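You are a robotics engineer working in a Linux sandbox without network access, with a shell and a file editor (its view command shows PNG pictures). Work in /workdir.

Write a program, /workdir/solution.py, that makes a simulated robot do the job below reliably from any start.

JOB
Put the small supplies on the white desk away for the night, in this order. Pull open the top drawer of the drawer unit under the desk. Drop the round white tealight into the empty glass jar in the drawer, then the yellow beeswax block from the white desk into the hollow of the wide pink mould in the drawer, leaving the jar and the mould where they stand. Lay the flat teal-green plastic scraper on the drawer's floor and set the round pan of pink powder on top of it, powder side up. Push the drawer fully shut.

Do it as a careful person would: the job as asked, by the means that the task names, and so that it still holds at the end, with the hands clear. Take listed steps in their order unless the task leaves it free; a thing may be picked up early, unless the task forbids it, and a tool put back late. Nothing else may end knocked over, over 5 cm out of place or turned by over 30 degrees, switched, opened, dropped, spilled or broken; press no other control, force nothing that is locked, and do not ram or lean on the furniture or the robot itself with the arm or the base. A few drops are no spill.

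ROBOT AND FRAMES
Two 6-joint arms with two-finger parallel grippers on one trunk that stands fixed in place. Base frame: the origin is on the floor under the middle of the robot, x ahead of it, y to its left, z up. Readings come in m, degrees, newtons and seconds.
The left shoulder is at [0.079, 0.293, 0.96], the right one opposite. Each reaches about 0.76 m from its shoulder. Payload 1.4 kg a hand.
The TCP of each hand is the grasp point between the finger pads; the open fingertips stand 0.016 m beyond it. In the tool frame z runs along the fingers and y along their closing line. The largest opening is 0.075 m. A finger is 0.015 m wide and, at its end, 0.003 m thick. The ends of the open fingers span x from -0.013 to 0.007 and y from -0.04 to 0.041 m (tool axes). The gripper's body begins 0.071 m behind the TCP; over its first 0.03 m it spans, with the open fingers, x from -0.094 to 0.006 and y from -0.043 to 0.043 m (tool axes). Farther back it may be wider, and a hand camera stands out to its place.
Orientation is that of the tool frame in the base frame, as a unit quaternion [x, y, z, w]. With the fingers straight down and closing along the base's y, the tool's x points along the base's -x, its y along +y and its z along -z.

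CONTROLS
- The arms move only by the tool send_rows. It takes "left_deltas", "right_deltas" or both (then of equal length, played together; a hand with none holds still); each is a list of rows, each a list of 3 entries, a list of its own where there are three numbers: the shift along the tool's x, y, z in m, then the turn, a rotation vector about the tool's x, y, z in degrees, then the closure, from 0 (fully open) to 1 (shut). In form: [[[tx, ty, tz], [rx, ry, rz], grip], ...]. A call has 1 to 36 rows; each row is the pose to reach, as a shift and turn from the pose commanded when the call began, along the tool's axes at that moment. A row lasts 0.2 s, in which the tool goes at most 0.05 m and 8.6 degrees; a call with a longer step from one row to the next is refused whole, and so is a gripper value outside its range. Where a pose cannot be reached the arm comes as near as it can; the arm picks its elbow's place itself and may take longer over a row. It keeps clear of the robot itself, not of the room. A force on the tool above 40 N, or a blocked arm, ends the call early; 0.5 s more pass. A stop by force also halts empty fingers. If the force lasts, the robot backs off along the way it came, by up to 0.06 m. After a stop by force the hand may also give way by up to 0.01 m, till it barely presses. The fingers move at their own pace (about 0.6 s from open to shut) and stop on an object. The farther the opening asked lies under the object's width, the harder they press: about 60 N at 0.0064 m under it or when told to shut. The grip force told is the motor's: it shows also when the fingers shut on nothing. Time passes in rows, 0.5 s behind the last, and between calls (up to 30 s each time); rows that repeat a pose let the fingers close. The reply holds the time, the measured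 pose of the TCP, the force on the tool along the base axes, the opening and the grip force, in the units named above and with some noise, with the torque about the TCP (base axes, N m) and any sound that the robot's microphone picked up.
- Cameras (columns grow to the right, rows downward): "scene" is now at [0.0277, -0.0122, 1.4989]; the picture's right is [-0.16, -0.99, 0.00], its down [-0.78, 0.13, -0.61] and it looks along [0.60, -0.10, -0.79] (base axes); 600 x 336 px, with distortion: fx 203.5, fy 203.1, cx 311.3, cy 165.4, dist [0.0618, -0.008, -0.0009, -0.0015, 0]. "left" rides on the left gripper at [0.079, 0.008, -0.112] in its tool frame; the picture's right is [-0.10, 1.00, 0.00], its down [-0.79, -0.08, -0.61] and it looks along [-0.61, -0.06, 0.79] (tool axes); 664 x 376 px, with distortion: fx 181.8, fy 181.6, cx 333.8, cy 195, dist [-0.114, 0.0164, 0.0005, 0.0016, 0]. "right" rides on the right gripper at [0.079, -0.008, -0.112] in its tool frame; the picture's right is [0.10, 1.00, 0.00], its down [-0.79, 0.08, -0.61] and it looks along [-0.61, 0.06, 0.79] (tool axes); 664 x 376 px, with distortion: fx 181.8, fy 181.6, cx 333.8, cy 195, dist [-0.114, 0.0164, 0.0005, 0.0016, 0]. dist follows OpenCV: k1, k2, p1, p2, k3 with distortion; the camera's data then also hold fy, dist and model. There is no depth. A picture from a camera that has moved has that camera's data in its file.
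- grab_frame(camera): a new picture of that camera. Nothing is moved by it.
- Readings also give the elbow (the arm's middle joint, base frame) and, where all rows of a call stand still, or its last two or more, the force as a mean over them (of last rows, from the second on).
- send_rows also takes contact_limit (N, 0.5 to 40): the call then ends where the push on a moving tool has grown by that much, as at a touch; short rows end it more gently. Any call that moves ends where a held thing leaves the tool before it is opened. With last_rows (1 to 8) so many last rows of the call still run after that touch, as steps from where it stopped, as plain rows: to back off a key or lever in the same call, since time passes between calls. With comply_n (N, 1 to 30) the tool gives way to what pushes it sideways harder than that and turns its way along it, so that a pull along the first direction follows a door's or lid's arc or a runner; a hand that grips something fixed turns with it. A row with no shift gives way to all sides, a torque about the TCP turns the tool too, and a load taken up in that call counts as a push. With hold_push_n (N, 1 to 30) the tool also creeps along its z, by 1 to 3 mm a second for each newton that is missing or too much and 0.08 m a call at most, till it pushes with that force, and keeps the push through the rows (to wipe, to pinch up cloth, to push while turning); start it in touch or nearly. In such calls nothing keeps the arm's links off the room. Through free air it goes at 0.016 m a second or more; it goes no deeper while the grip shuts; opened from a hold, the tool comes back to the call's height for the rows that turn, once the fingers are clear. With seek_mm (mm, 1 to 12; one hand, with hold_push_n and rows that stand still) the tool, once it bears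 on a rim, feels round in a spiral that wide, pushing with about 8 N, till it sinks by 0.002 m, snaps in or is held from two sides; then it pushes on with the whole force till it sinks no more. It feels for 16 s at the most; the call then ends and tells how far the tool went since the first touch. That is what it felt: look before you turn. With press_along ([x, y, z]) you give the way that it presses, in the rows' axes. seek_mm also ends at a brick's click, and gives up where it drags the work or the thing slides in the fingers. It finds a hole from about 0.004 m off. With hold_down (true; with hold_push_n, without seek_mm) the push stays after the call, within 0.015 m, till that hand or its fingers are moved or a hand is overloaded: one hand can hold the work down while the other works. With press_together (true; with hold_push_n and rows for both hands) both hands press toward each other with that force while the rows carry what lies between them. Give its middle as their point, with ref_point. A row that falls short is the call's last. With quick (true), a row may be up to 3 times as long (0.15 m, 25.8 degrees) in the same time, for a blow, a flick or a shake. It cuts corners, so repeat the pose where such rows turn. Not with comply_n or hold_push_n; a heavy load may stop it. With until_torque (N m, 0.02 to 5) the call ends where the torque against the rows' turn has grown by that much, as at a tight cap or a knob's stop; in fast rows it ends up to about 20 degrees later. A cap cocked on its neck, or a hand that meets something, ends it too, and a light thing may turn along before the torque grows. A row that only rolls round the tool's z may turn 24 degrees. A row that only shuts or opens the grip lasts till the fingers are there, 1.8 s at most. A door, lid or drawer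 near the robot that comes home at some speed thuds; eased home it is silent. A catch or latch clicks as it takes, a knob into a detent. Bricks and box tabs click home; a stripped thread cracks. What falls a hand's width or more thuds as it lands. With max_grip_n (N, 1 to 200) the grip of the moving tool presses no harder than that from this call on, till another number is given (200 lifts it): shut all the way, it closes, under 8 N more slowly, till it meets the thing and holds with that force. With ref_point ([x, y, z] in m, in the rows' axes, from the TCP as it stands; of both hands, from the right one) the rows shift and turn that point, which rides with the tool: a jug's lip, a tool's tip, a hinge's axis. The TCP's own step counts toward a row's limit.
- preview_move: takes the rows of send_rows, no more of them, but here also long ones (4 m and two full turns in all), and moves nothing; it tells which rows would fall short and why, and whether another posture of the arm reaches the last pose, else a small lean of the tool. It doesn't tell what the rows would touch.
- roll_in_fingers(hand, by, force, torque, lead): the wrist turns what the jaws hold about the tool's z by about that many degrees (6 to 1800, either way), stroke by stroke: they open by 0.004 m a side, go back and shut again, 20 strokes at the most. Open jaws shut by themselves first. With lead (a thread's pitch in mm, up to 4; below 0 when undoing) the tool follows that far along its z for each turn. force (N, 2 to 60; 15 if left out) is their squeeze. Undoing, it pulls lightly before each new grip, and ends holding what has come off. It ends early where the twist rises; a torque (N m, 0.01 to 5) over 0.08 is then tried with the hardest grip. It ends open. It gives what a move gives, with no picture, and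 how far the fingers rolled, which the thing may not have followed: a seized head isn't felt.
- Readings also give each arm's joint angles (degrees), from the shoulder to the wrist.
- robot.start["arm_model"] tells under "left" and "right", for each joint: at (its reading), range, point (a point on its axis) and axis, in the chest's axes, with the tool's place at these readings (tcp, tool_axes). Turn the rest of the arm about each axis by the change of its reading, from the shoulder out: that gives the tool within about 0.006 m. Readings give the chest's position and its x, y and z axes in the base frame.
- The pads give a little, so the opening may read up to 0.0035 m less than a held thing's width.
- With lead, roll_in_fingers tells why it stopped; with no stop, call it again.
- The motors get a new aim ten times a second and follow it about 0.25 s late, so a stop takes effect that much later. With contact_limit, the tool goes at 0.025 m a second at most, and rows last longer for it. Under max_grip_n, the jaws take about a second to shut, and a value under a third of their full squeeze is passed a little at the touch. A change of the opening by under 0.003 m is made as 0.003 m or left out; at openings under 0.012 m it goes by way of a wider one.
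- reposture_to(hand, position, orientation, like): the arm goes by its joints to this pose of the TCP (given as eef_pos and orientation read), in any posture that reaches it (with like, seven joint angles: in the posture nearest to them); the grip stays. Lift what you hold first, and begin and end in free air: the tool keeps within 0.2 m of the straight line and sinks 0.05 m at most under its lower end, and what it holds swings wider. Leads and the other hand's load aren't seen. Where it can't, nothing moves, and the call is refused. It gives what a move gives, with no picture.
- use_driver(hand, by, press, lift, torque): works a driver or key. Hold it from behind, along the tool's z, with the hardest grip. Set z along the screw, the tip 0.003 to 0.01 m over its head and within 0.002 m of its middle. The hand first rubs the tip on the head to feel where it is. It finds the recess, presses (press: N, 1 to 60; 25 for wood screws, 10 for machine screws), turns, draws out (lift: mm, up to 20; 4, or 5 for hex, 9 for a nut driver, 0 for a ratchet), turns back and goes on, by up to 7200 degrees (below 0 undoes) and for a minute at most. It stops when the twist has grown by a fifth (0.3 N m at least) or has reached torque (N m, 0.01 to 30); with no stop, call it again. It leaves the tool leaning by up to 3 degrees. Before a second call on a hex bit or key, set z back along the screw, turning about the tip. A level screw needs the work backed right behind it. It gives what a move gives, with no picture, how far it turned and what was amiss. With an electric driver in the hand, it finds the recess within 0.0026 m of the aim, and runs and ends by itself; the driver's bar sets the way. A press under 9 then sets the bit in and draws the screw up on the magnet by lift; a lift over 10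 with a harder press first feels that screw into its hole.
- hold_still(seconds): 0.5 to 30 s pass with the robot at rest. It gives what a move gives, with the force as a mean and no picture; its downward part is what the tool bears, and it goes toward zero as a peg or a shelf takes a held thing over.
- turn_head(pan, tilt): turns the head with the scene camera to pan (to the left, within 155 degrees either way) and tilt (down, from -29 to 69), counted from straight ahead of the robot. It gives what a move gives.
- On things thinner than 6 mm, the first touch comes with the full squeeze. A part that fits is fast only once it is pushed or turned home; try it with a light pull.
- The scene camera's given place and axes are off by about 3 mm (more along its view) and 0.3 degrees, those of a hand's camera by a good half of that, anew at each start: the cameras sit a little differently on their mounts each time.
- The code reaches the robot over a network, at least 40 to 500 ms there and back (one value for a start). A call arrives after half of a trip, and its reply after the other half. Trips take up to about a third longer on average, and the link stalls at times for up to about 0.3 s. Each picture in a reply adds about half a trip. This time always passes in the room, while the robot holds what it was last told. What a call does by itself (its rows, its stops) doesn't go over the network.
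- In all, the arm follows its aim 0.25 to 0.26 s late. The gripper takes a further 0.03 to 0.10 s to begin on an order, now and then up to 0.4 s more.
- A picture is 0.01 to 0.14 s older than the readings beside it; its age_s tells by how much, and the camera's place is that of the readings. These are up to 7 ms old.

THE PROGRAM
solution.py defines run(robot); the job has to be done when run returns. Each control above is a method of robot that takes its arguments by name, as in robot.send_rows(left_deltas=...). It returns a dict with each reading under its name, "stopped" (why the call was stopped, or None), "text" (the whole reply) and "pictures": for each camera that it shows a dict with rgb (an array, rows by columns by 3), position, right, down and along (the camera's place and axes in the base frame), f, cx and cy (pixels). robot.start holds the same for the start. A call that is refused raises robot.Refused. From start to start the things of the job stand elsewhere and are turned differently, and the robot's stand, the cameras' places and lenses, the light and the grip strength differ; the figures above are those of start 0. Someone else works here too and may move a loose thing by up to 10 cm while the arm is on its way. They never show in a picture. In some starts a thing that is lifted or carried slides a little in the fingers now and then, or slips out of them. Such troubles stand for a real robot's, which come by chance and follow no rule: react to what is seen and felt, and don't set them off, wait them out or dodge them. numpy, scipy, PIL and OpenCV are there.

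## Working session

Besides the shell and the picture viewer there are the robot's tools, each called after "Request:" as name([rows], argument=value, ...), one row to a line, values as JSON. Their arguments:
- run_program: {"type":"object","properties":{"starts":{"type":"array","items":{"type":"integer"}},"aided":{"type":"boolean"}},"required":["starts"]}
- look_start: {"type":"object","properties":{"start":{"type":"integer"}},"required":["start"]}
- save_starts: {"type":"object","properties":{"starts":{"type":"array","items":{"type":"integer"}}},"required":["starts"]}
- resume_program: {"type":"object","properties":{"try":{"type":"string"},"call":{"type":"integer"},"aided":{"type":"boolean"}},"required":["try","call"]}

Start 0 reads:
time_s: 0.0
left_eef_pos: [0.3606, 0.1642, 0.9243]
left_orientation: [0.0, 1.0, 0.001, 0.004]
left_force: [-0.5, 0.2, -0.5]
left_moment: [-0.01, 0.03, 0.01]
left_width: 0.075
left_grip_force: 0.0
left_joint angles: [21.7, 22.1, 0.0, 90.7, 66.8, 90.3, 21.6]
left_elbow: [0.1708, 0.2562, 1.205]
right_eef_pos: [0.3064, -0.1298, 1.0006]
right_orientation: [-0.002, 1.0, 0.002, -0.001]
right_force: [-0.7, -0.1, 0.7]
right_moment: [0.01, -0.01, 0.01]
right_width: 0.075
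right_grip_force: 0.2
right_joint angles: [30.2, 14.3, 0.0, 83.7, 81.9, 89.7, 30.0]
right_elbow: [0.1339, -0.257, 1.216]
chest position: [-0.0001, -0.0, 0.96]
chest axes: [[1.0, 0.0004, 0.0], [-0.0004, 1.0, 0.0], [0.0, 0.0, 1.0]]
head pan, tilt: [-9.4, 52.4]
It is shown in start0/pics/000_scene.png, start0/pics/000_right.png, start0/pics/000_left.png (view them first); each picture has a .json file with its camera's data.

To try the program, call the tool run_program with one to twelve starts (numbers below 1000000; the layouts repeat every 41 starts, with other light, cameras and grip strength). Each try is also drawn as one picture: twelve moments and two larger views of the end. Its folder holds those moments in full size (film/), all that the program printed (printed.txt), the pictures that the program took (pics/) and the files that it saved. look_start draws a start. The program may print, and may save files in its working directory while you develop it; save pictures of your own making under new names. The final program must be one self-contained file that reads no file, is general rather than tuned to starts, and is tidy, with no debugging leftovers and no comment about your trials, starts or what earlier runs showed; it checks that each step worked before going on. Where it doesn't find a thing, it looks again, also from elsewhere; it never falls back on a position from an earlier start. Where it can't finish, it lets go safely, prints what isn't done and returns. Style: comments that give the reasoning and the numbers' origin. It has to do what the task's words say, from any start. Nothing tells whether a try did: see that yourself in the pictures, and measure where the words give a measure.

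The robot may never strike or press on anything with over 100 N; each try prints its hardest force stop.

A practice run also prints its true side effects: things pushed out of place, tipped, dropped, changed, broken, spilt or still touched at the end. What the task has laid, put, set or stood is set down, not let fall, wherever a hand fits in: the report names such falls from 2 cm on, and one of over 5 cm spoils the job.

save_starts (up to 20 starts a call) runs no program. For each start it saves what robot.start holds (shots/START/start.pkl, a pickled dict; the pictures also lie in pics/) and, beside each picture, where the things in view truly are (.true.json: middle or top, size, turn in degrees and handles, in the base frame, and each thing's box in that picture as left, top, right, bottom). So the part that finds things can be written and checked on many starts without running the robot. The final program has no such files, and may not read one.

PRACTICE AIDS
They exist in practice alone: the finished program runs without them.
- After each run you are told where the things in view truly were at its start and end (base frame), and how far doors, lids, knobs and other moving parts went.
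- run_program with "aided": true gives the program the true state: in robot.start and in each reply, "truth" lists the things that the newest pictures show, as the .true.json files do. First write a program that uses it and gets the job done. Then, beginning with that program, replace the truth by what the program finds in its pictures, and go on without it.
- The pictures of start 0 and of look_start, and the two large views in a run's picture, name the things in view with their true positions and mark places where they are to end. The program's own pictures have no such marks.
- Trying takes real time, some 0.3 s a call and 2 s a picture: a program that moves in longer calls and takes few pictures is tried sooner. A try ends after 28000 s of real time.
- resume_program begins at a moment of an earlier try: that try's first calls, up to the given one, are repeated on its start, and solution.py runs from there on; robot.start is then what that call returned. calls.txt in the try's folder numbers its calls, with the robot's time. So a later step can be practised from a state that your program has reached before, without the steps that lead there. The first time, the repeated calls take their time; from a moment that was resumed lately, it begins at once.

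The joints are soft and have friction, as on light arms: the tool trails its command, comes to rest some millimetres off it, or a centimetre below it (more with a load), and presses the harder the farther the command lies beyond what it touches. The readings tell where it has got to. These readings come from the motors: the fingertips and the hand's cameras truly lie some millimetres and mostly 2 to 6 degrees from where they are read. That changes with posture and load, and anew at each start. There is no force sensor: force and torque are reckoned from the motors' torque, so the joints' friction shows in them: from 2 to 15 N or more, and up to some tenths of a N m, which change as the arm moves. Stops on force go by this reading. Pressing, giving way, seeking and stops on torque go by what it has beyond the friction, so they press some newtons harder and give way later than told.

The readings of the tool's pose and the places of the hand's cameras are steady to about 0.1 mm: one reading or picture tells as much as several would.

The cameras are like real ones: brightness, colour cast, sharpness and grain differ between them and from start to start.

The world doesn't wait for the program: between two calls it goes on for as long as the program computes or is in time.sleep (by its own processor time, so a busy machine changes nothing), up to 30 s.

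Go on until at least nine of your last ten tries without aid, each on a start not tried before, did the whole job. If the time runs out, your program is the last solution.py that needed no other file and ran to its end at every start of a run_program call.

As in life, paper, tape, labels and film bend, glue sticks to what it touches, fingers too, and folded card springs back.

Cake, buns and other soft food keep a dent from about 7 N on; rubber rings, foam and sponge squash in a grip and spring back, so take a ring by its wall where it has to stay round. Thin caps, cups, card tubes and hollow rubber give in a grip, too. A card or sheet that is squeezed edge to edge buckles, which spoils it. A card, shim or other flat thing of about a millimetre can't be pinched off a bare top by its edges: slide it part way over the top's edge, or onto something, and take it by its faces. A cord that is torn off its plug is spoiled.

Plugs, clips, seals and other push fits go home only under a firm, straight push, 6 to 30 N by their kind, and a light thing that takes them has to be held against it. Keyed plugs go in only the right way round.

```bash
cd /workdir; ls -laR . | head -50; cat start0/pics/*.json; python3 --version; nproc; free -g
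```

```text
.:
total 16
drwxr-xr-x  4 agent agent 4096 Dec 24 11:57 .
drwxr-xr-x 22 root  root  4096 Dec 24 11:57 ..
drwxr-xr-x  2 agent agent 4096 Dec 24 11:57 pics
drwxr-xr-x  3 agent agent 4096 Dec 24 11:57 start0

./pics:
total 8
drwxr-xr-x 2 agent agent 4096 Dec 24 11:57 .
drwxr-xr-x 4 agent agent 4096 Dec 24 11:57 ..

./start0:
total 12
drwxr-xr-x 3 agent agent 4096 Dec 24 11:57 .
drwxr-xr-x 4 agent agent 4096 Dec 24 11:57 ..
drwxr-xr-x 2 agent agent 4096 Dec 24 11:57 pics

./start0/pics:
total 892
drwxr-xr-x 2 agent agent   4096 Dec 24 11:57 .
drwxr-xr-x 3 agent agent   4096 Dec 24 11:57 ..
-rw-r--r-- 1 agent agent    275 Jan  1  1970 000_left.json
-rw-r--r-- 1 agent agent 293472 Jan  1  1970 000_left.png
-rw-r--r-- 1 agent agent    275 Jan  1  1970 000_right.json
-rw-r--r-- 1 agent agent 283396 Jan  1  1970 000_right.png
-rw-r--r-- 1 agent agent    278 Jan  1  1970 000_scene.json
-rw-r--r-- 1 agent agent 307542 Jan  1  1970 000_scene.png
{"position": [0.2802, 0.1719, 1.0366], "right": [0.0975, 0.9952, 0.0021], "down": [0.7816, -0.0778, 0.6188], "along": [0.616, -0.0587, -0.7855], "f": 181.8, "cx": 333.8, "cy": 195.0, "fy": 181.6, "dist": [-0.114, 0.0164, 0.0005, 0.0016, 0], "model": "radial", "age_s": 0.018}{"position": [0.2279, -0.1387, 1.1134], "right": [-0.1013, 0.9948, 0.0037], "down": [0.7883, 0.0779, 0.6104], "along": [0.607, 0.0647, -0.7921], "f": 181.8, "cx": 333.8, "cy": 195.0, "fy": 181.6, "dist": [-0.114, 0.0164, 0.0005, 0.0016, 0], "model": "radial", "age_s": 0.039}{"position": [0.0277, -0.0122, 1.4989], "right": [-0.163, -0.9866, 0.0], "down": [-0.7813, 0.1291, -0.6106], "along": [0.6024, -0.0995, -0.7919], "f": 203.5, "cx": 311.3, "cy": 165.4, "fy": 203.1, "dist": [0.0618, -0.008, -0.0009, -0.0015, 0], "model": "radial", "age_s": 0.016}Python 3.13.15
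2
               total        used        free      shared  buff/cache   available
Mem:               3           0           3           0           0           3
Swap:              0           0           0
```

View /workdir/start0/pics/000_scene.png

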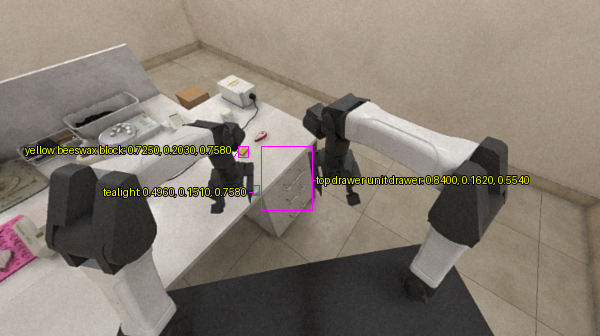

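View /workdir/start0/pics/000_right.png

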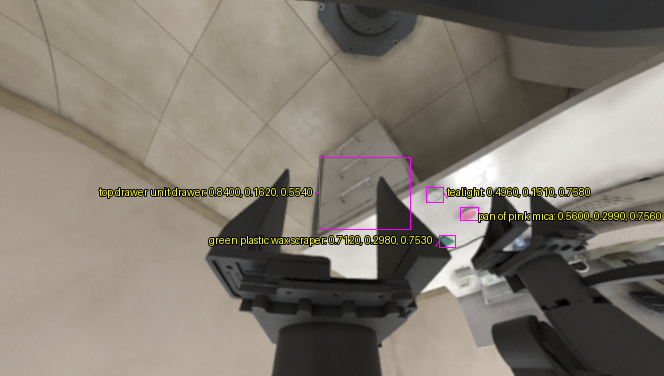

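View /workdir/start0/pics/000_left.png

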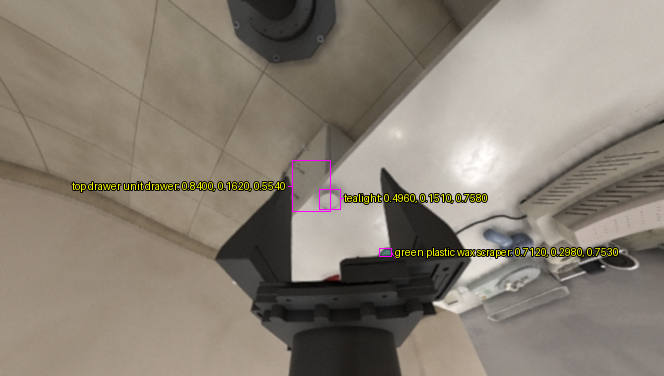

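Request:
save_starts(starts=[0,1,2,3,4,5,6,7,8,9,10,11,12,13,14,15,16,17,18,19])

```text
shots/0: start.pkl, pics/000_scene.true.json, pics/000_right.true.json, pics/000_left.true.json
shots/1: start.pkl, pics/000_scene.true.json, pics/000_right.true.json, pics/000_left.true.json
shots/2: start.pkl, pics/000_scene.true.json, pics/000_right.true.json, pics/000_left.true.json
shots/3: start.pkl, pics/000_scene.true.json, pics/000_right.true.json, pics/000_left.true.json
shots/4: start.pkl, pics/000_scene.true.json, pics/000_right.true.json, pics/000_left.true.json
shots/5: start.pkl, pics/000_scene.true.json, pics/000_right.true.json, pics/000_left.true.json
shots/6: start.pkl, pics/000_scene.true.json, pics/000_right.true.json, pics/000_left.true.json
shots/7: start.pkl, pics/000_scene.true.json, pics/000_right.true.json, pics/000_left.true.json
shots/8: start.pkl, pics/000_scene.true.json, pics/000_right.true.json, pics/000_left.true.json
shots/9: start.pkl, pics/000_scene.true.json, pics/000_right.true.json, pics/000_left.true.json
shots/10: start.pkl, pics/000_scene.true.json, pics/000_right.true.json, pics/000_left.true.json
shots/11: start.pkl, pics/000_scene.true.json, pics/000_right.true.json, pics/000_left.true.json
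shots/12: start.pkl, pics/000_scene.true.json, pics/000_right.true.json, pics/000_left.true.json
shots/13: start.pkl, pics/000_scene.true.json, pics/000_right.true.json, pics/000_left.true.json
shots/14: start.pkl, pics/000_scene.true.json, pics/000_right.true.json, pics/000_left.true.json
shots/15: start.pkl, pics/000_scene.true.json, pics/000_right.true.json, pics/000_left.true.json
shots/16: start.pkl, pics/000_scene.true.json, pics/000_right.true.json, pics/000_left.true.json
shots/17: start.pkl, pics/000_scene.true.json, pics/000_right.true.json, pics/000_left.true.json
shots/18: start.pkl, pics/000_scene.true.json, pics/000_right.true.json, pics/000_left.true.json
shots/19: start.pkl, pics/000_scene.true.json, pics/000_right.true.json, pics/000_left.true.json
```

Request:
look_start(start=1)

```text
time_s: 0.0
left_eef_pos: [0.3395, 0.2017, 0.9235]
left_orientation: [0.0, 1.0, 0.004, 0.0]
left_force: [-0.8, 1.0, -1.3]
left_moment: [0.0, 0.03, 0.02]
left_width: 0.075
left_grip_force: 0.0
left_joint angles: [17.1, 15.7, 0.0, 99.5, 64.9, 90.4, 17.1]
left_elbow: [0.148, 0.2731, 1.214]
right_eef_pos: [0.2583, -0.0888, 0.9949]
right_orientation: [0.001, 1.0, 0.005, 0.0]
right_force: [-0.5, 0.5, 0.4]
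right_moment: [0.04, 0.03, -0.01]
right_width: 0.075
right_grip_force: 0.0
right_joint angles: [40.9, 10.4, 0.0, 89.8, 79.4, 89.6, 40.9]
right_elbow: [0.111, -0.256, 1.2199]
chest position: [0.0, 0.0001, 0.9599]
chest axes: [[1.0, 0.0, 0.0], [0.0, 1.0, 0.0], [0.0, 0.0, 1.0]]
head pan, tilt: [16.5, 56.0]
pictures: runs/002_start1/pics/000_scene.png, runs/002_start1/pics/000_right.png, runs/002_start1/pics/000_left.png
```

```bash
cd /workdir; cat shots/0/pics/000_scene.true.json; echo; cat shots/0/pics/000_right.true.json; echo; python3 -c "
import pickle
d=pickle.load(open('shots/0/start.pkl','rb'))
for k,v in d.items():
    if k=='pictures':
        for c,p in v.items(): print(c,{a:(b if a!='rgb' else b.shape) for a,b in p.items()})
    else: print(k,repr(v))
"; pip list 2>/dev/null
```

```text
{"time_s": 0.0, "things": [{"name": "top drawer unit drawer", "centre": [0.84, 0.162, 0.554], "handles": [[0.645, -0.034, 0.57]], "moves": "slides", "axis": [-0.71, -0.71, 0.0], "now": 0.0, "shut_open": [0.0, 0.535], "box": [261, 146, 312, 210]}, {"name": "tealight", "centre": [0.496, 0.151, 0.758], "size": [0.038, 0.038, 0.017], "yaw": -144.0, "tilt": 0, "foot_top_z": [0.75, 0.767], "box": [253, 185, 259, 195]}, {"name": "yellow beeswax block", "centre": [0.725, 0.203, 0.758], "size": [0.045, 0.03, 0.016], "yaw": 144.0, "tilt": 0, "foot_top_z": [0.75, 0.766], "box": [238, 146, 248, 157]}, {"name": "green plastic wax scraper", "centre": [0.712, 0.298, 0.753], "size": [0.075, 0.05, 0.007], "yaw": 61.0, "tilt": 0, "foot_top_z": [0.75, 0.757]}, {"name": "pan of pink mica", "centre": [0.56, 0.299, 0.756], "size": [0.05, 0.05, 0.012], "yaw": 38.0, "tilt": 0, "foot_top_z": [0.75, 0.762]}]}
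{"time_s": 0.0, "things": [{"name": "top drawer unit drawer", "centre": [0.84, 0.162, 0.554], "handles": [[0.645, -0.034, 0.57]], "moves": "slides", "axis": [-0.71, -0.71, 0.0], "now": 0.0, "shut_open": [0.0, 0.535], "box": [319, 157, 410, 229]}, {"name": "tealight", "centre": [0.496, 0.151, 0.758], "size": [0.038, 0.038, 0.017], "yaw": -144.0, "tilt": 0, "foot_top_z": [0.75, 0.767], "box": [426, 187, 443, 202]}, {"name": "yellow beeswax block", "centre": [0.725, 0.203, 0.758], "size": [0.045, 0.03, 0.016], "yaw": 144.0, "tilt": 0, "foot_top_z": [0.75, 0.766]}, {"name": "green plastic wax scraper", "centre": [0.712, 0.298, 0.753], "size": [0.075, 0.05, 0.007], "yaw": 61.0, "tilt": 0, "foot_top_z": [0.75, 0.757], "box": [439, 235, 455, 247]}, {"name": "pan of pink mica", "centre": [0.56, 0.299, 0.756], "size": [0.05, 0.05, 0.012], "yaw": 38.0, "tilt": 0, "foot_top_z": [0.75, 0.762], "box": [460, 207, 478, 220]}]}
stopped None
text 'time_s: 0.0\nleft_eef_pos: [0.3606, 0.1642, 0.9243]\nleft_orientation: [0.0, 1.0, 0.001, 0.004]\nleft_force: [-0.5, 0.2, -0.5]\nleft_moment: [-0.01, 0.03, 0.01]\nleft_width: 0.075\nleft_grip_force: 0.0\nleft_joint angles: [21.7, 22.1, 0.0, 90.7, 66.8, 90.3, 21.6]\nleft_elbow: [0.1708, 0.2562, 1.205]\nright_eef_pos: [0.3064, -0.1298, 1.0006]\nright_orientation: [-0.002, 1.0, 0.002, -0.001]\nright_force: [-0.7, -0.1, 0.7]\nright_moment: [0.01, -0.01, 0.01]\nright_width: 0.075\nright_grip_force: 0.2\nright_joint angles: [30.2, 14.3, 0.0, 83.7, 81.9, 89.7, 30.0]\nright_elbow: [0.1339, -0.257, 1.216]\nchest position: [-0.0001, -0.0, 0.96]\nchest axes: [[1.0, 0.0004, 0.0], [-0.0004, 1.0, 0.0], [0.0, 0.0, 1.0]]\nhead pan, tilt: [-9.4, 52.4]'
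time_s 0.0
left_eef_pos [0.3606, 0.1642, 0.9243]
left_orientation [0.0, 1.0, 0.001, 0.004]
left_force [-0.5, 0.2, -0.5]
left_moment [-0.01, 0.03, 0.01]
left_width 0.075
left_grip_force 0.0
left_joint angles [21.7, 22.1, 0.0, 90.7, 66.8, 90.3, 21.6]
left_elbow [0.1708, 0.2562, 1.205]
right_eef_pos [0.3064, -0.1298, 1.0006]
right_orientation [-0.002, 1.0, 0.002, -0.001]
right_force [-0.7, -0.1, 0.7]
right_moment [0.01, -0.01, 0.01]
right_width 0.075
right_grip_force 0.2
right_joint angles [30.2, 14.3, 0.0, 83.7, 81.9, 89.7, 30.0]
right_elbow [0.1339, -0.257, 1.216]
chest position [-0.0001, -0.0, 0.96]
chest axes [[1.0, 0.0004, 0.0], [-0.0004, 1.0, 0.0], [0.0, 0.0, 1.0]]
head pan, tilt [-9.4, 52.4]
scene {'position': array([ 0.0277, -0.0122,  1.4989]), 'right': array([-0.163 , -0.9866,  0.    ]), 'down': array([-0.7813,  0.1291, -0.6106]), 'along': array([ 0.6024, -0.0995, -0.7919]), 'f': 203.5, 'cx': 311.3, 'cy': 165.4, 'fy': 203.1, 'dist': array([ 0.0618, -0.008 , -0.0009, -0.0015,  0.    ]), 'model': 'radial', 'age_s': 0.016, 'rgb': (336, 600, 3)}
right {'position': array([ 0.2279, -0.1387,  1.1134]), 'right': array([-0.1013,  0.9948,  0.0037]), 'down': array([0.7883, 0.0779, 0.6104]), 'along': array([ 0.607 ,  0.0647, -0.7921]), 'f': 181.8, 'cx': 333.8, 'cy': 195.0, 'fy': 181.6, 'dist': array([-0.114 ,  0.0164,  0.0005,  0.0016,  0.    ]), 'model': 'radial', 'age_s': 0.039, 'rgb': (376, 664, 3)}
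left {'position': array([0.2802, 0.1719, 1.0366]), 'right': array([0.0975, 0.9952, 0.0021]), 'down': array([ 0.7816, -0.0778,  0.6188]), 'along': array([ 0.616 , -0.0587, -0.7855]), 'f': 181.8, 'cx': 333.8, 'cy': 195.0, 'fy': 181.6, 'dist': array([-0.114 ,  0.0164,  0.0005,  0.0016,  0.    ]), 'model': 'radial', 'age_s': 0.018, 'rgb': (376, 664, 3)}
arm_model {'left': {'at': [21.67, 22.1, 0.0, 90.68, 66.78, 90.27, 21.64], 'range': [[-148.0, 173.0], [-88.0, 118.0], [0.0, 0.0], [2.0, 175.0], [-88.0, 88.0], [2.0, 178.0], [-118.0, 118.0]], 'point': [[0.06, 0.3, -0.0409], [0.0786, 0.2926, 0.0], [0.0786, 0.2926, 0.0], [0.1709, 0.2559, 0.2446], [0.4024, 0.1639, 0.2051], [0.4397, 0.1492, 0.1314], [0.4033, 0.1638, 0.0958]], 'axis': [[0.0, 0.0, -1.0], [0.3692, 0.9294, 0.0], [0.0, 0.0, 0.0], [0.3692, 0.9294, 0.0], [0.3692, 0.9294, 0.0], [0.9293, -0.3692, 0.0077], [-0.009, -0.0016, 1.0]], 'slides': [False, False, False, False, False, False, False], 'tcp': [0.3604, 0.164, -0.0356], 'tool_axes': [[-1.0, 0.0005, -0.009], [0.0005, 1.0, 0.0016], [0.009, 0.0016, -1.0]]}, 'right': {'at': [30.25, 14.34, 0.0, 83.71, 81.94, 89.73, 30.05], 'range': [[-148.0, 173.0], [-88.0, 118.0], [0.0, 0.0], [2.0, 175.0], [-88.0, 88.0], [2.0, 178.0], [-118.0, 118.0]], 'point': [[0.06, -0.3, -0.0409], [0.0773, -0.2899, 0.0], [0.0773, -0.2899, 0.0], [0.1337, -0.257, 0.2558], [0.3506, -0.1305, 0.2809], [0.3847, -0.1107, 0.2069], [0.3505, -0.1304, 0.1716]], 'axis': [[0.0, 0.0, 1.0], [-0.5037, 0.8639, 0.0], [0.0, 0.0, 0.0], [-0.5037, 0.8639, 0.0], [-0.5037, 0.8639, 0.0], [-0.8639, -0.5037, -0.0002], [-0.0022, 0.0041, -1.0]], 'slides': [False, False, False, False, False, False, False], 'tcp': [0.3062, -0.13, 0.0407], 'tool_axes': [[-1.0, -0.0035, 0.0022], [-0.0035, 1.0, 0.0041], [-0.0022, 0.0041, -1.0]]}}
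```

View /workdir/runs/002_start1/pics/000_scene.png

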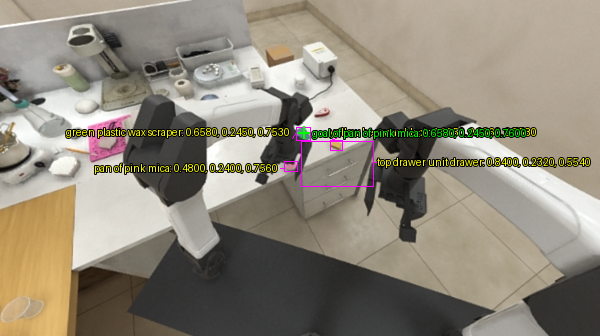

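Request:
save_starts(starts=[20,21,22,23,24,25,26,27,28,29,30,31,32,33,34,35,36,37,38,39])

```text
shots/20: start.pkl, pics/000_scene.true.json, pics/000_right.true.json, pics/000_left.true.json
shots/21: start.pkl, pics/000_scene.true.json, pics/000_right.true.json, pics/000_left.true.json
shots/22: start.pkl, pics/000_scene.true.json, pics/000_right.true.json, pics/000_left.true.json
shots/23: start.pkl, pics/000_scene.true.json, pics/000_right.true.json, pics/000_left.true.json
shots/24: start.pkl, pics/000_scene.true.json, pics/000_right.true.json, pics/000_left.true.json
shots/25: start.pkl, pics/000_scene.true.json, pics/000_right.true.json, pics/000_left.true.json
shots/26: start.pkl, pics/000_scene.true.json, pics/000_right.true.json, pics/000_left.true.json
shots/27: start.pkl, pics/000_scene.true.json, pics/000_right.true.json, pics/000_left.true.json
shots/28: start.pkl, pics/000_scene.true.json, pics/000_right.true.json, pics/000_left.true.json
shots/29: start.pkl, pics/000_scene.true.json, pics/000_right.true.json, pics/000_left.true.json
shots/30: start.pkl, pics/000_scene.true.json, pics/000_right.true.json, pics/000_left.true.json
shots/31: start.pkl, pics/000_scene.true.json, pics/000_right.true.json, pics/000_left.true.json
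shots/32: start.pkl, pics/000_scene.true.json, pics/000_right.true.json, pics/000_left.true.json
shots/33: start.pkl, pics/000_scene.true.json, pics/000_right.true.json, pics/000_left.true.json
shots/34: start.pkl, pics/000_scene.true.json, pics/000_right.true.json, pics/000_left.true.json
shots/35: start.pkl, pics/000_scene.true.json, pics/000_right.true.json, pics/000_left.true.json
shots/36: start.pkl, pics/000_scene.true.json, pics/000_right.true.json, pics/000_left.true.json
shots/37: start.pkl, pics/000_scene.true.json, pics/000_right.true.json, pics/000_left.true.json
shots/38: start.pkl, pics/000_scene.true.json, pics/000_right.true.json, pics/000_left.true.json
shots/39: start.pkl, pics/000_scene.true.json, pics/000_right.true.json, pics/000_left.true.json
```

```bash
cd /workdir; cat > tab.py <<'E'
import json,pickle,numpy as np
for s in range(40):
    th={}
    for c in ['scene','left','right']:
        for t in json.load(open(f'shots/{s}/pics/000_{c}.true.json'))['things']:
            th[t['name']]=t
    d=pickle.load(open(f'shots/{s}/start.pkl','rb'))
    dr=th.get('top drawer unit drawer')
    o=f"{s:2d} "
    if dr:
        a=np.array(dr['axis']);h=np.array(dr['handles'][0])
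        o+=f"h={h} ang={np.degrees(np.arctan2(a[1],a[0])):.0f} {dr['shut_open']} "
        u=np.array([-a[1],a[0],0])
    for n,t in th.items():
        if 'drawer' in n: continue
        c=np.array(t['centre'])
        o+=f"| {n[:6]} {c[0]:.2f},{c[1]:.2f} ({(c-h)@a:.2f},{(c-h)@u:.2f}) "
    print(o, d['head pan, tilt'])
E
python3 tab.py; python3 - <<'E'
import json
S=set()
for s in range(40):
    for c in ['scene','left','right']:
        for t in json.load(open(f'/workdir/shots/{s}/pics/000_{c}.true.json'))['things']:
            S.add((t['name'],str(t.get('size')),str(t.get('foot_top_z'))))
for x in sorted(S): print(x)
E
```

```text
 0 h=[ 0.645 -0.034  0.57 ] ang=-135 [0.0, 0.535] | tealig 0.50,0.15 (-0.03,-0.24) | yellow 0.72,0.20 (-0.23,-0.11) | green  0.71,0.30 (-0.28,-0.19) | pan of 0.56,0.30 (-0.18,-0.30)  [-9.4, 52.4]
 1 h=[0.645 0.037 0.57 ] ang=-135 [0.0, 0.535] | tealig 0.56,0.32 (-0.14,-0.26) | yellow 0.64,0.09 (-0.03,-0.04) | green  0.66,0.24 (-0.16,-0.14) | pan of 0.48,0.24 (-0.03,-0.26)  [16.5, 56.0]
 2 h=[0.574 0.108 0.57 ] ang=-135 [0.0, 0.535] | tealig 0.55,0.33 (-0.15,-0.18) | yellow 0.62,0.27 (-0.14,-0.08) | green  0.78,0.32 (-0.30,-0.01) | pan of 0.46,0.37 (-0.10,-0.27)  [20.1, 59.2]
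 3 h=[ 0.645 -0.034  0.57 ] ang=-135 [0.0, 0.535] | tealig 0.54,0.11 (-0.03,-0.18) | yellow 0.61,0.05 (-0.03,-0.09) | green  0.72,0.05 (-0.11,-0.00) | pan of 0.72,0.26 (-0.26,-0.15)  [-9.8, 51.6]
 4 h=[ 0.645 -0.034  0.57 ] ang=-135 [0.0, 0.535] | tealig 0.50,0.17 (-0.04,-0.25) | yellow 0.69,-0.03 (-0.03,0.03) | green  0.76,0.23 (-0.27,-0.11) | pan of 0.46,0.23 (-0.06,-0.32) | warmin 0.51,0.74 (-0.46,-0.65)  [19.9, 50.6]
 5 h=[0.48  0.332 0.57 ] ang=-90 [0.0, 0.535] | tealig 0.46,0.51 (-0.17,-0.02) | yellow 0.43,0.41 (-0.08,-0.05) | green  0.57,0.53 (-0.19,0.09) | pan of 0.29,0.60 (-0.27,-0.19)  [17.7, 60.0]
 6 h=[ 0.645 -0.034  0.57 ] ang=-135 [0.0, 0.535] | tealig 0.58,0.09 (-0.04,-0.13) | yellow 0.64,0.21 (-0.17,-0.18) | green  0.67,0.34 (-0.28,-0.24) | pan of 0.41,0.30 (-0.07,-0.41)  [1.6, 54.5]
 7 h=[ 0.47  -0.382  0.57 ] ang=90 [0.0, 0.535] | tealig 0.52,-0.52 (-0.14,-0.05) | yellow 0.35,-0.57 (-0.19,0.11) | green  0.47,-0.60 (-0.22,0.00) | pan of 0.70,-0.50 (-0.12,-0.23) | red gl 0.35,-0.68 (-0.30,0.11)  [-11.5, 51.1]
 8 h=[0.48  0.232 0.57 ] ang=-90 [0.0, 0.535] | tealig 0.53,0.33 (-0.09,0.05) | yellow 0.62,0.33 (-0.10,0.14) | green  0.41,0.30 (-0.06,-0.07) | pan of 0.35,0.40 (-0.17,-0.13) | warmin 0.34,0.60 (-0.37,-0.14) | red gl 0.59,0.40 (-0.17,0.11) | dial 0.49,0.70 (-0.47,0.01) | kitche 0.49,0.70 (-0.47,0.01)  [-3.9, 57.2]
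 9 h=[0.38  0.332 0.57 ] ang=-90 [0.0, 0.535] | tealig 0.42,0.44 (-0.11,0.04) | yellow 0.36,0.46 (-0.12,-0.02) | green  0.40,0.59 (-0.26,0.02) | pan of 0.29,0.49 (-0.16,-0.09) | warmin 0.24,0.70 (-0.37,-0.14) | red gl 0.49,0.62 (-0.29,0.11)  [5.3, 60.3]
10 h=[0.645 0.037 0.57 ] ang=-135 [0.0, 0.535] | tealig 0.51,0.25 (-0.05,-0.25) | yellow 0.63,0.09 (-0.03,-0.04) | green  0.67,0.30 (-0.20,-0.17) | pan of 0.61,0.40 (-0.23,-0.28)  [2.8, 54.4]
11 h=[0.43  0.232 0.57 ] ang=-90 [0.0, 0.535] | tealig 0.37,0.37 (-0.13,-0.06) | yellow 0.50,0.35 (-0.12,0.07) | green  0.19,0.46 (-0.23,-0.24) | pan of 0.23,0.37 (-0.14,-0.20) | red gl 0.46,0.46 (-0.23,0.03) | warmin 0.29,0.60 (-0.37,-0.14)  [35.5, 68.8]
12 h=[ 0.645 -0.034  0.57 ] ang=-135 [0.0, 0.535] | tealig 0.55,0.23 (-0.12,-0.25) | yellow 0.68,0.06 (-0.09,-0.04) | green  0.65,0.37 (-0.29,-0.28) | pan of 0.54,0.40 (-0.24,-0.38)  [14.9, 50.6]
13 h=[ 0.42  -0.332  0.57 ] ang=90 [0.0, 0.535] | tealig 0.39,-0.39 (-0.05,0.03) | yellow 0.36,-0.47 (-0.14,0.05) | green  0.49,-0.50 (-0.17,-0.08) | pan of 0.52,-0.35 (-0.02,-0.10) | red gl 0.30,-0.52 (-0.19,0.11) | warmin 0.24,-0.77 (-0.44,0.18) | dial 0.41,-0.80 (-0.47,0.01) | warmin 0.56,-0.70 (-0.37,-0.14) | kitche 0.41,-0.80 (-0.47,0.01)  [-19.7, 64.6]
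14 h=[ 0.47  -0.282  0.57 ] ang=90 [0.0, 0.535] | tealig 0.54,-0.34 (-0.06,-0.07) | yellow 0.27,-0.38 (-0.10,0.20) | green  0.51,-0.52 (-0.23,-0.04) | pan of 0.62,-0.41 (-0.13,-0.15) | red gl 0.28,-0.51 (-0.23,0.19) | warmin 0.29,-0.72 (-0.44,0.18)  [-4.6, 63.2]
15 h=[0.43  0.182 0.57 ] ang=-90 [0.0, 0.535] | tealig 0.34,0.23 (-0.05,-0.09) | yellow 0.64,0.24 (-0.06,0.21) | green  0.52,0.41 (-0.23,0.09) | pan of 0.31,0.41 (-0.22,-0.12) | warmin 0.29,0.55 (-0.37,-0.14) | red gl 0.61,0.41 (-0.23,0.18) | dial 0.44,0.65 (-0.47,0.01) | kitche 0.44,0.65 (-0.47,0.01) | warmin 0.61,0.62 (-0.44,0.18)  [-1.3, 57.6]
16 h=[0.53  0.282 0.57 ] ang=-90 [0.0, 0.535] | tealig 0.49,0.39 (-0.11,-0.04) | yellow 0.58,0.35 (-0.07,0.05) | green  0.44,0.57 (-0.29,-0.09) | pan of 0.32,0.37 (-0.08,-0.21) | warmin 0.39,0.65 (-0.37,-0.14) | red gl 0.61,0.51 (-0.23,0.08) | dial 0.54,0.75 (-0.47,0.01) | kitche 0.54,0.75 (-0.47,0.01)  [47.0, 63.0]
17 h=[ 0.645 -0.034  0.57 ] ang=-135 [0.0, 0.535] | tealig 0.53,0.33 (-0.17,-0.34) | yellow 0.69,0.03 (-0.08,-0.01) | green  0.70,0.32 (-0.29,-0.21) | pan of 0.49,0.15 (-0.02,-0.24) | warmin 0.51,0.74 (-0.46,-0.65)  [0.0, 61.8]
18 h=[0.53  0.382 0.57 ] ang=-90 [0.0, 0.535] | tealig 0.62,0.51 (-0.13,0.09) | yellow 0.62,0.40 (-0.01,0.09) | green  0.48,0.60 (-0.22,-0.05) | pan of 0.42,0.40 (-0.02,-0.11) | fan bu 0.11,0.85 (-0.47,-0.42) | warmin 0.39,0.75 (-0.37,-0.14) | blue h 0.10,0.88 (-0.49,-0.43) | fan ro 0.09,0.92 (-0.54,-0.44) | warmin -0.11,0.84 (-0.46,-0.64) | dial 0.54,0.85 (-0.47,0.01)  [36.1, 61.0]
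19 h=[0.645 0.037 0.57 ] ang=-135 [0.0, 0.535] | tealig 0.56,0.16 (-0.03,-0.14) | yellow 0.54,0.28 (-0.10,-0.24) | green  0.68,0.18 (-0.13,-0.08) | pan of 0.64,0.41 (-0.26,-0.27)  [22.5, 58.9]
20 h=[ 0.52  -0.232  0.57 ] ang=90 [0.0, 0.535] | tealig 0.61,-0.42 (-0.19,-0.09) | yellow 0.52,-0.33 (-0.10,0.01) | green  0.54,-0.53 (-0.30,-0.02) | pan of 0.73,-0.35 (-0.12,-0.21) | warmin 0.34,-0.67 (-0.44,0.18) | red gl 0.41,-0.53 (-0.30,0.11) | dial 0.51,-0.70 (-0.47,0.01) | kitche 0.51,-0.70 (-0.47,0.01)  [0.0, 65.6]
21 h=[0.645 0.037 0.57 ] ang=-135 [0.0, 0.535] | tealig 0.67,0.04 (-0.01,0.01) | yellow 0.74,-0.01 (-0.04,0.10) | green  0.77,0.25 (-0.24,-0.07) | pan of 0.65,0.25 (-0.15,-0.14)  [-16.3, 55.9]
22 h=[ 0.602 -0.008  0.57 ] ang=135 [0.0, 0.535] | tealig 0.73,0.04 (-0.06,-0.13) | yellow 0.57,-0.24 (-0.14,0.18) | green  0.73,-0.11 (-0.17,-0.02) | pan of 0.65,-0.04 (-0.06,-0.01)  [-19.8, 60.9]
23 h=[0.53  0.282 0.57 ] ang=-90 [0.0, 0.535] | tealig 0.48,0.36 (-0.08,-0.05) | yellow 0.65,0.34 (-0.06,0.12) | green  0.50,0.47 (-0.19,-0.03) | pan of 0.33,0.36 (-0.08,-0.20)  [5.6, 58.0]
24 h=[0.53  0.382 0.57 ] ang=-90 [0.0, 0.535] | tealig 0.53,0.42 (-0.04,-0.01) | yellow 0.65,0.52 (-0.14,0.12) | green  0.46,0.65 (-0.27,-0.07) | pan of 0.39,0.46 (-0.07,-0.14) | fan bu 0.11,0.85 (-0.47,-0.42) | warmin 0.39,0.75 (-0.37,-0.14) | blue h 0.10,0.88 (-0.49,-0.43) | warmin -0.11,0.84 (-0.46,-0.64) | fan ro 0.09,0.92 (-0.54,-0.44)  [44.9, 59.6]
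25 h=[0.43  0.232 0.57 ] ang=-90 [0.0, 0.535] | tealig 0.46,0.45 (-0.21,0.03) | yellow 0.53,0.26 (-0.02,0.10) | green  0.39,0.46 (-0.23,-0.04) | pan of 0.29,0.42 (-0.19,-0.14) | warmin 0.29,0.60 (-0.37,-0.14) | fan bu 0.01,0.70 (-0.47,-0.42) | blue h 0.00,0.72 (-0.49,-0.43) | fan ro -0.01,0.77 (-0.54,-0.44) | dial 0.44,0.70 (-0.47,0.01) | kitche 0.44,0.70 (-0.47,0.01) | wick c 0.26,0.87 (-0.64,-0.17) | cream  0.26,0.86 (-0.63,-0.17) | warmin -0.21,0.69 (-0.46,-0.64)  [38.0, 67.2]
26 h=[ 0.52  -0.332  0.57 ] ang=90 [0.0, 0.535] | tealig 0.65,-0.36 (-0.03,-0.13) | yellow 0.58,-0.41 (-0.07,-0.06) | green  0.62,-0.55 (-0.22,-0.10) | pan of 0.60,-0.47 (-0.14,-0.08) | red gl 0.41,-0.48 (-0.15,0.11) | warmin 0.34,-0.77 (-0.44,0.18) | dial 0.51,-0.80 (-0.47,0.01)  [-2.7, 50.8]
27 h=[0.645 0.107 0.57 ] ang=-135 [0.0, 0.535] | tealig 0.61,0.31 (-0.12,-0.17) | yellow 0.65,0.17 (-0.05,-0.04) | green  0.66,0.51 (-0.30,-0.28) | pan of 0.52,0.41 (-0.12,-0.30)  [15.9, 52.1]
28 h=[ 0.47  -0.282  0.57 ] ang=90 [0.0, 0.535] | tealig 0.47,-0.43 (-0.15,-0.00) | yellow 0.43,-0.34 (-0.06,0.04) | green  0.40,-0.54 (-0.26,0.07) | pan of 0.73,-0.33 (-0.05,-0.26) | red gl 0.35,-0.46 (-0.18,0.11) | warmin 0.29,-0.72 (-0.44,0.18) | dial 0.46,-0.75 (-0.47,0.01) | warmin 0.61,-0.65 (-0.37,-0.14) | kitche 0.46,-0.75 (-0.47,0.01)  [-22.2, 58.5]
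29 h=[0.48  0.332 0.57 ] ang=-90 [0.0, 0.535] | tealig 0.58,0.54 (-0.21,0.10) | yellow 0.59,0.43 (-0.10,0.11) | green  0.41,0.63 (-0.30,-0.07) | pan of 0.27,0.56 (-0.23,-0.21)  [11.2, 58.9]
30 h=[ 0.574 -0.034  0.57 ] ang=-135 [0.0, 0.535] | tealig 0.48,0.23 (-0.12,-0.26) | yellow 0.58,0.18 (-0.16,-0.14) | green  0.56,0.38 (-0.28,-0.31) | pan of 0.44,0.35 (-0.17,-0.37) | red gl 0.68,0.18 (-0.23,-0.08) | warmin 0.73,0.33 (-0.37,-0.14)  [-0.6, 61.5]
31 h=[ 0.645 -0.034  0.57 ] ang=-135 [0.0, 0.535] | tealig 0.58,0.19 (-0.11,-0.21) | yellow 0.48,0.17 (-0.03,-0.26) | green  0.59,0.33 (-0.22,-0.30) | pan of 0.46,0.38 (-0.17,-0.43) | red gl 0.76,0.18 (-0.23,-0.07)  [18.0, 62.2]
32 h=[0.645 0.037 0.57 ] ang=-135 [0.0, 0.535] | tealig 0.51,0.23 (-0.04,-0.23) | yellow 0.56,0.19 (-0.05,-0.17) | green  0.59,0.28 (-0.13,-0.21) | pan of 0.54,0.39 (-0.18,-0.33)  [-14.8, 52.6]
33 h=[0.43  0.232 0.57 ] ang=-90 [0.0, 0.535] | tealig 0.41,0.28 (-0.04,-0.02) | yellow 0.56,0.40 (-0.16,0.13) | green  0.37,0.37 (-0.14,-0.06) | pan of 0.32,0.45 (-0.22,-0.11) | warmin 0.29,0.60 (-0.37,-0.14)  [18.4, 54.1]
34 h=[0.48  0.132 0.57 ] ang=-90 [0.0, 0.535] | tealig 0.36,0.29 (-0.16,-0.12) | yellow 0.67,0.18 (-0.05,0.19) | green  0.46,0.35 (-0.22,-0.02) | pan of 0.24,0.23 (-0.10,-0.24) | warmin 0.34,0.50 (-0.37,-0.14) | red gl 0.59,0.32 (-0.19,0.11) | dial 0.49,0.60 (-0.47,0.01) | kitche 0.49,0.60 (-0.47,0.01)  [-2.5, 55.4]
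35 h=[0.53  0.382 0.57 ] ang=-90 [0.0, 0.535] | tealig 0.38,0.43 (-0.05,-0.15) | yellow 0.57,0.40 (-0.02,0.04) | green  0.33,0.63 (-0.25,-0.20) | pan of 0.27,0.52 (-0.14,-0.26) | fan bu 0.11,0.85 (-0.47,-0.42) | warmin 0.39,0.75 (-0.37,-0.14) | blue h 0.10,0.88 (-0.49,-0.43) | warmin -0.11,0.84 (-0.46,-0.64) | fan ro 0.09,0.92 (-0.54,-0.44)  [19.3, 65.8]
36 h=[0.53  0.282 0.57 ] ang=-90 [0.0, 0.535] | tealig 0.48,0.39 (-0.11,-0.05) | yellow 0.59,0.43 (-0.15,0.06) | green  0.51,0.53 (-0.25,-0.02) | pan of 0.39,0.35 (-0.07,-0.14)  [5.7, 64.9]
37 h=[0.48  0.232 0.57 ] ang=-90 [0.0, 0.535] | tealig 0.24,0.27 (-0.04,-0.24) | yellow 0.45,0.38 (-0.15,-0.03) | green  0.21,0.46 (-0.22,-0.27) | pan of 0.21,0.37 (-0.13,-0.27) | red gl 0.47,0.46 (-0.23,-0.01) | warmin 0.34,0.60 (-0.37,-0.14) | dial 0.49,0.70 (-0.47,0.01) | kitche 0.49,0.70 (-0.47,0.01) | warmin 0.66,0.67 (-0.44,0.18)  [37.0, 54.9]
38 h=[0.48  0.232 0.57 ] ang=-90 [0.0, 0.535] | tealig 0.21,0.27 (-0.03,-0.27) | yellow 0.47,0.37 (-0.14,-0.01) | green  0.34,0.48 (-0.24,-0.14) | pan of 0.21,0.45 (-0.21,-0.27) | red gl 0.48,0.46 (-0.23,0.00) | warmin 0.34,0.60 (-0.37,-0.14) | dial 0.49,0.70 (-0.47,0.01)  [52.3, 63.4]
39 h=[ 0.645 -0.034  0.57 ] ang=-135 [0.0, 0.535] | tealig 0.54,0.10 (-0.02,-0.17) | yellow 0.62,0.07 (-0.06,-0.10) | green  0.62,0.24 (-0.18,-0.22) | pan of 0.53,0.33 (-0.18,-0.35) | red gl 0.75,0.18 (-0.23,-0.08)  [-6.0, 50.4]
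('blue hand fan', '[0.086, 0.185, 0.037]', '[0.75, 0.787]')
('cream wick case', '[0.068, 0.155, 0.03]', '[0.75, 0.78]')
('dial', 'None', 'None')
('fan button', 'None', 'None')
('fan rotor', 'None', 'None')
('green plastic wax scraper', '[0.075, 0.05, 0.007]', '[0.75, 0.757]')
('kitchen timer', '[0.062, 0.062, 0.034]', '[0.75, 0.784]')
('pan of pink mica', '[0.05, 0.05, 0.012]', '[0.75, 0.762]')
('red glue tape roller', '[0.08, 0.038, 0.016]', '[0.75, 0.766]')
('tealight', '[0.038, 0.038, 0.017]', '[0.75, 0.767]')
('top drawer unit drawer', 'None', 'None')
('warming plate', '[0.291, 0.164, 0.109]', '[0.75, 0.859]')
('warming plate cord', 'None', 'None')
('warming plate plug', '[0.035, 0.054, 0.045]', '[0.78, 0.834]')
('wick case lid', 'None', 'None')
('yellow beeswax block', '[0.045, 0.03, 0.016]', '[0.75, 0.766]')
```

```bash
cd /workdir; python3 - <<'E'
import pickle,numpy as np,cv2
for k in range(3):
    ims=[]
    for s in range(k*12,k*12+12):
        d=pickle.load(open(f'shots/{s}/start.pkl','rb'))
        im=d['pictures']['scene']['rgb'].copy()
        cv2.putText(im,str(s),(5,20),0,0.7,(255,0,0),2)
        ims.append(im)
    M=np.vstack([np.hstack(ims[i*3:i*3+3]) for i in range(4)])
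    cv2.imwrite(f'pics/m{k}.png',M[...,::-1])
E
```

```text
(no output)
```

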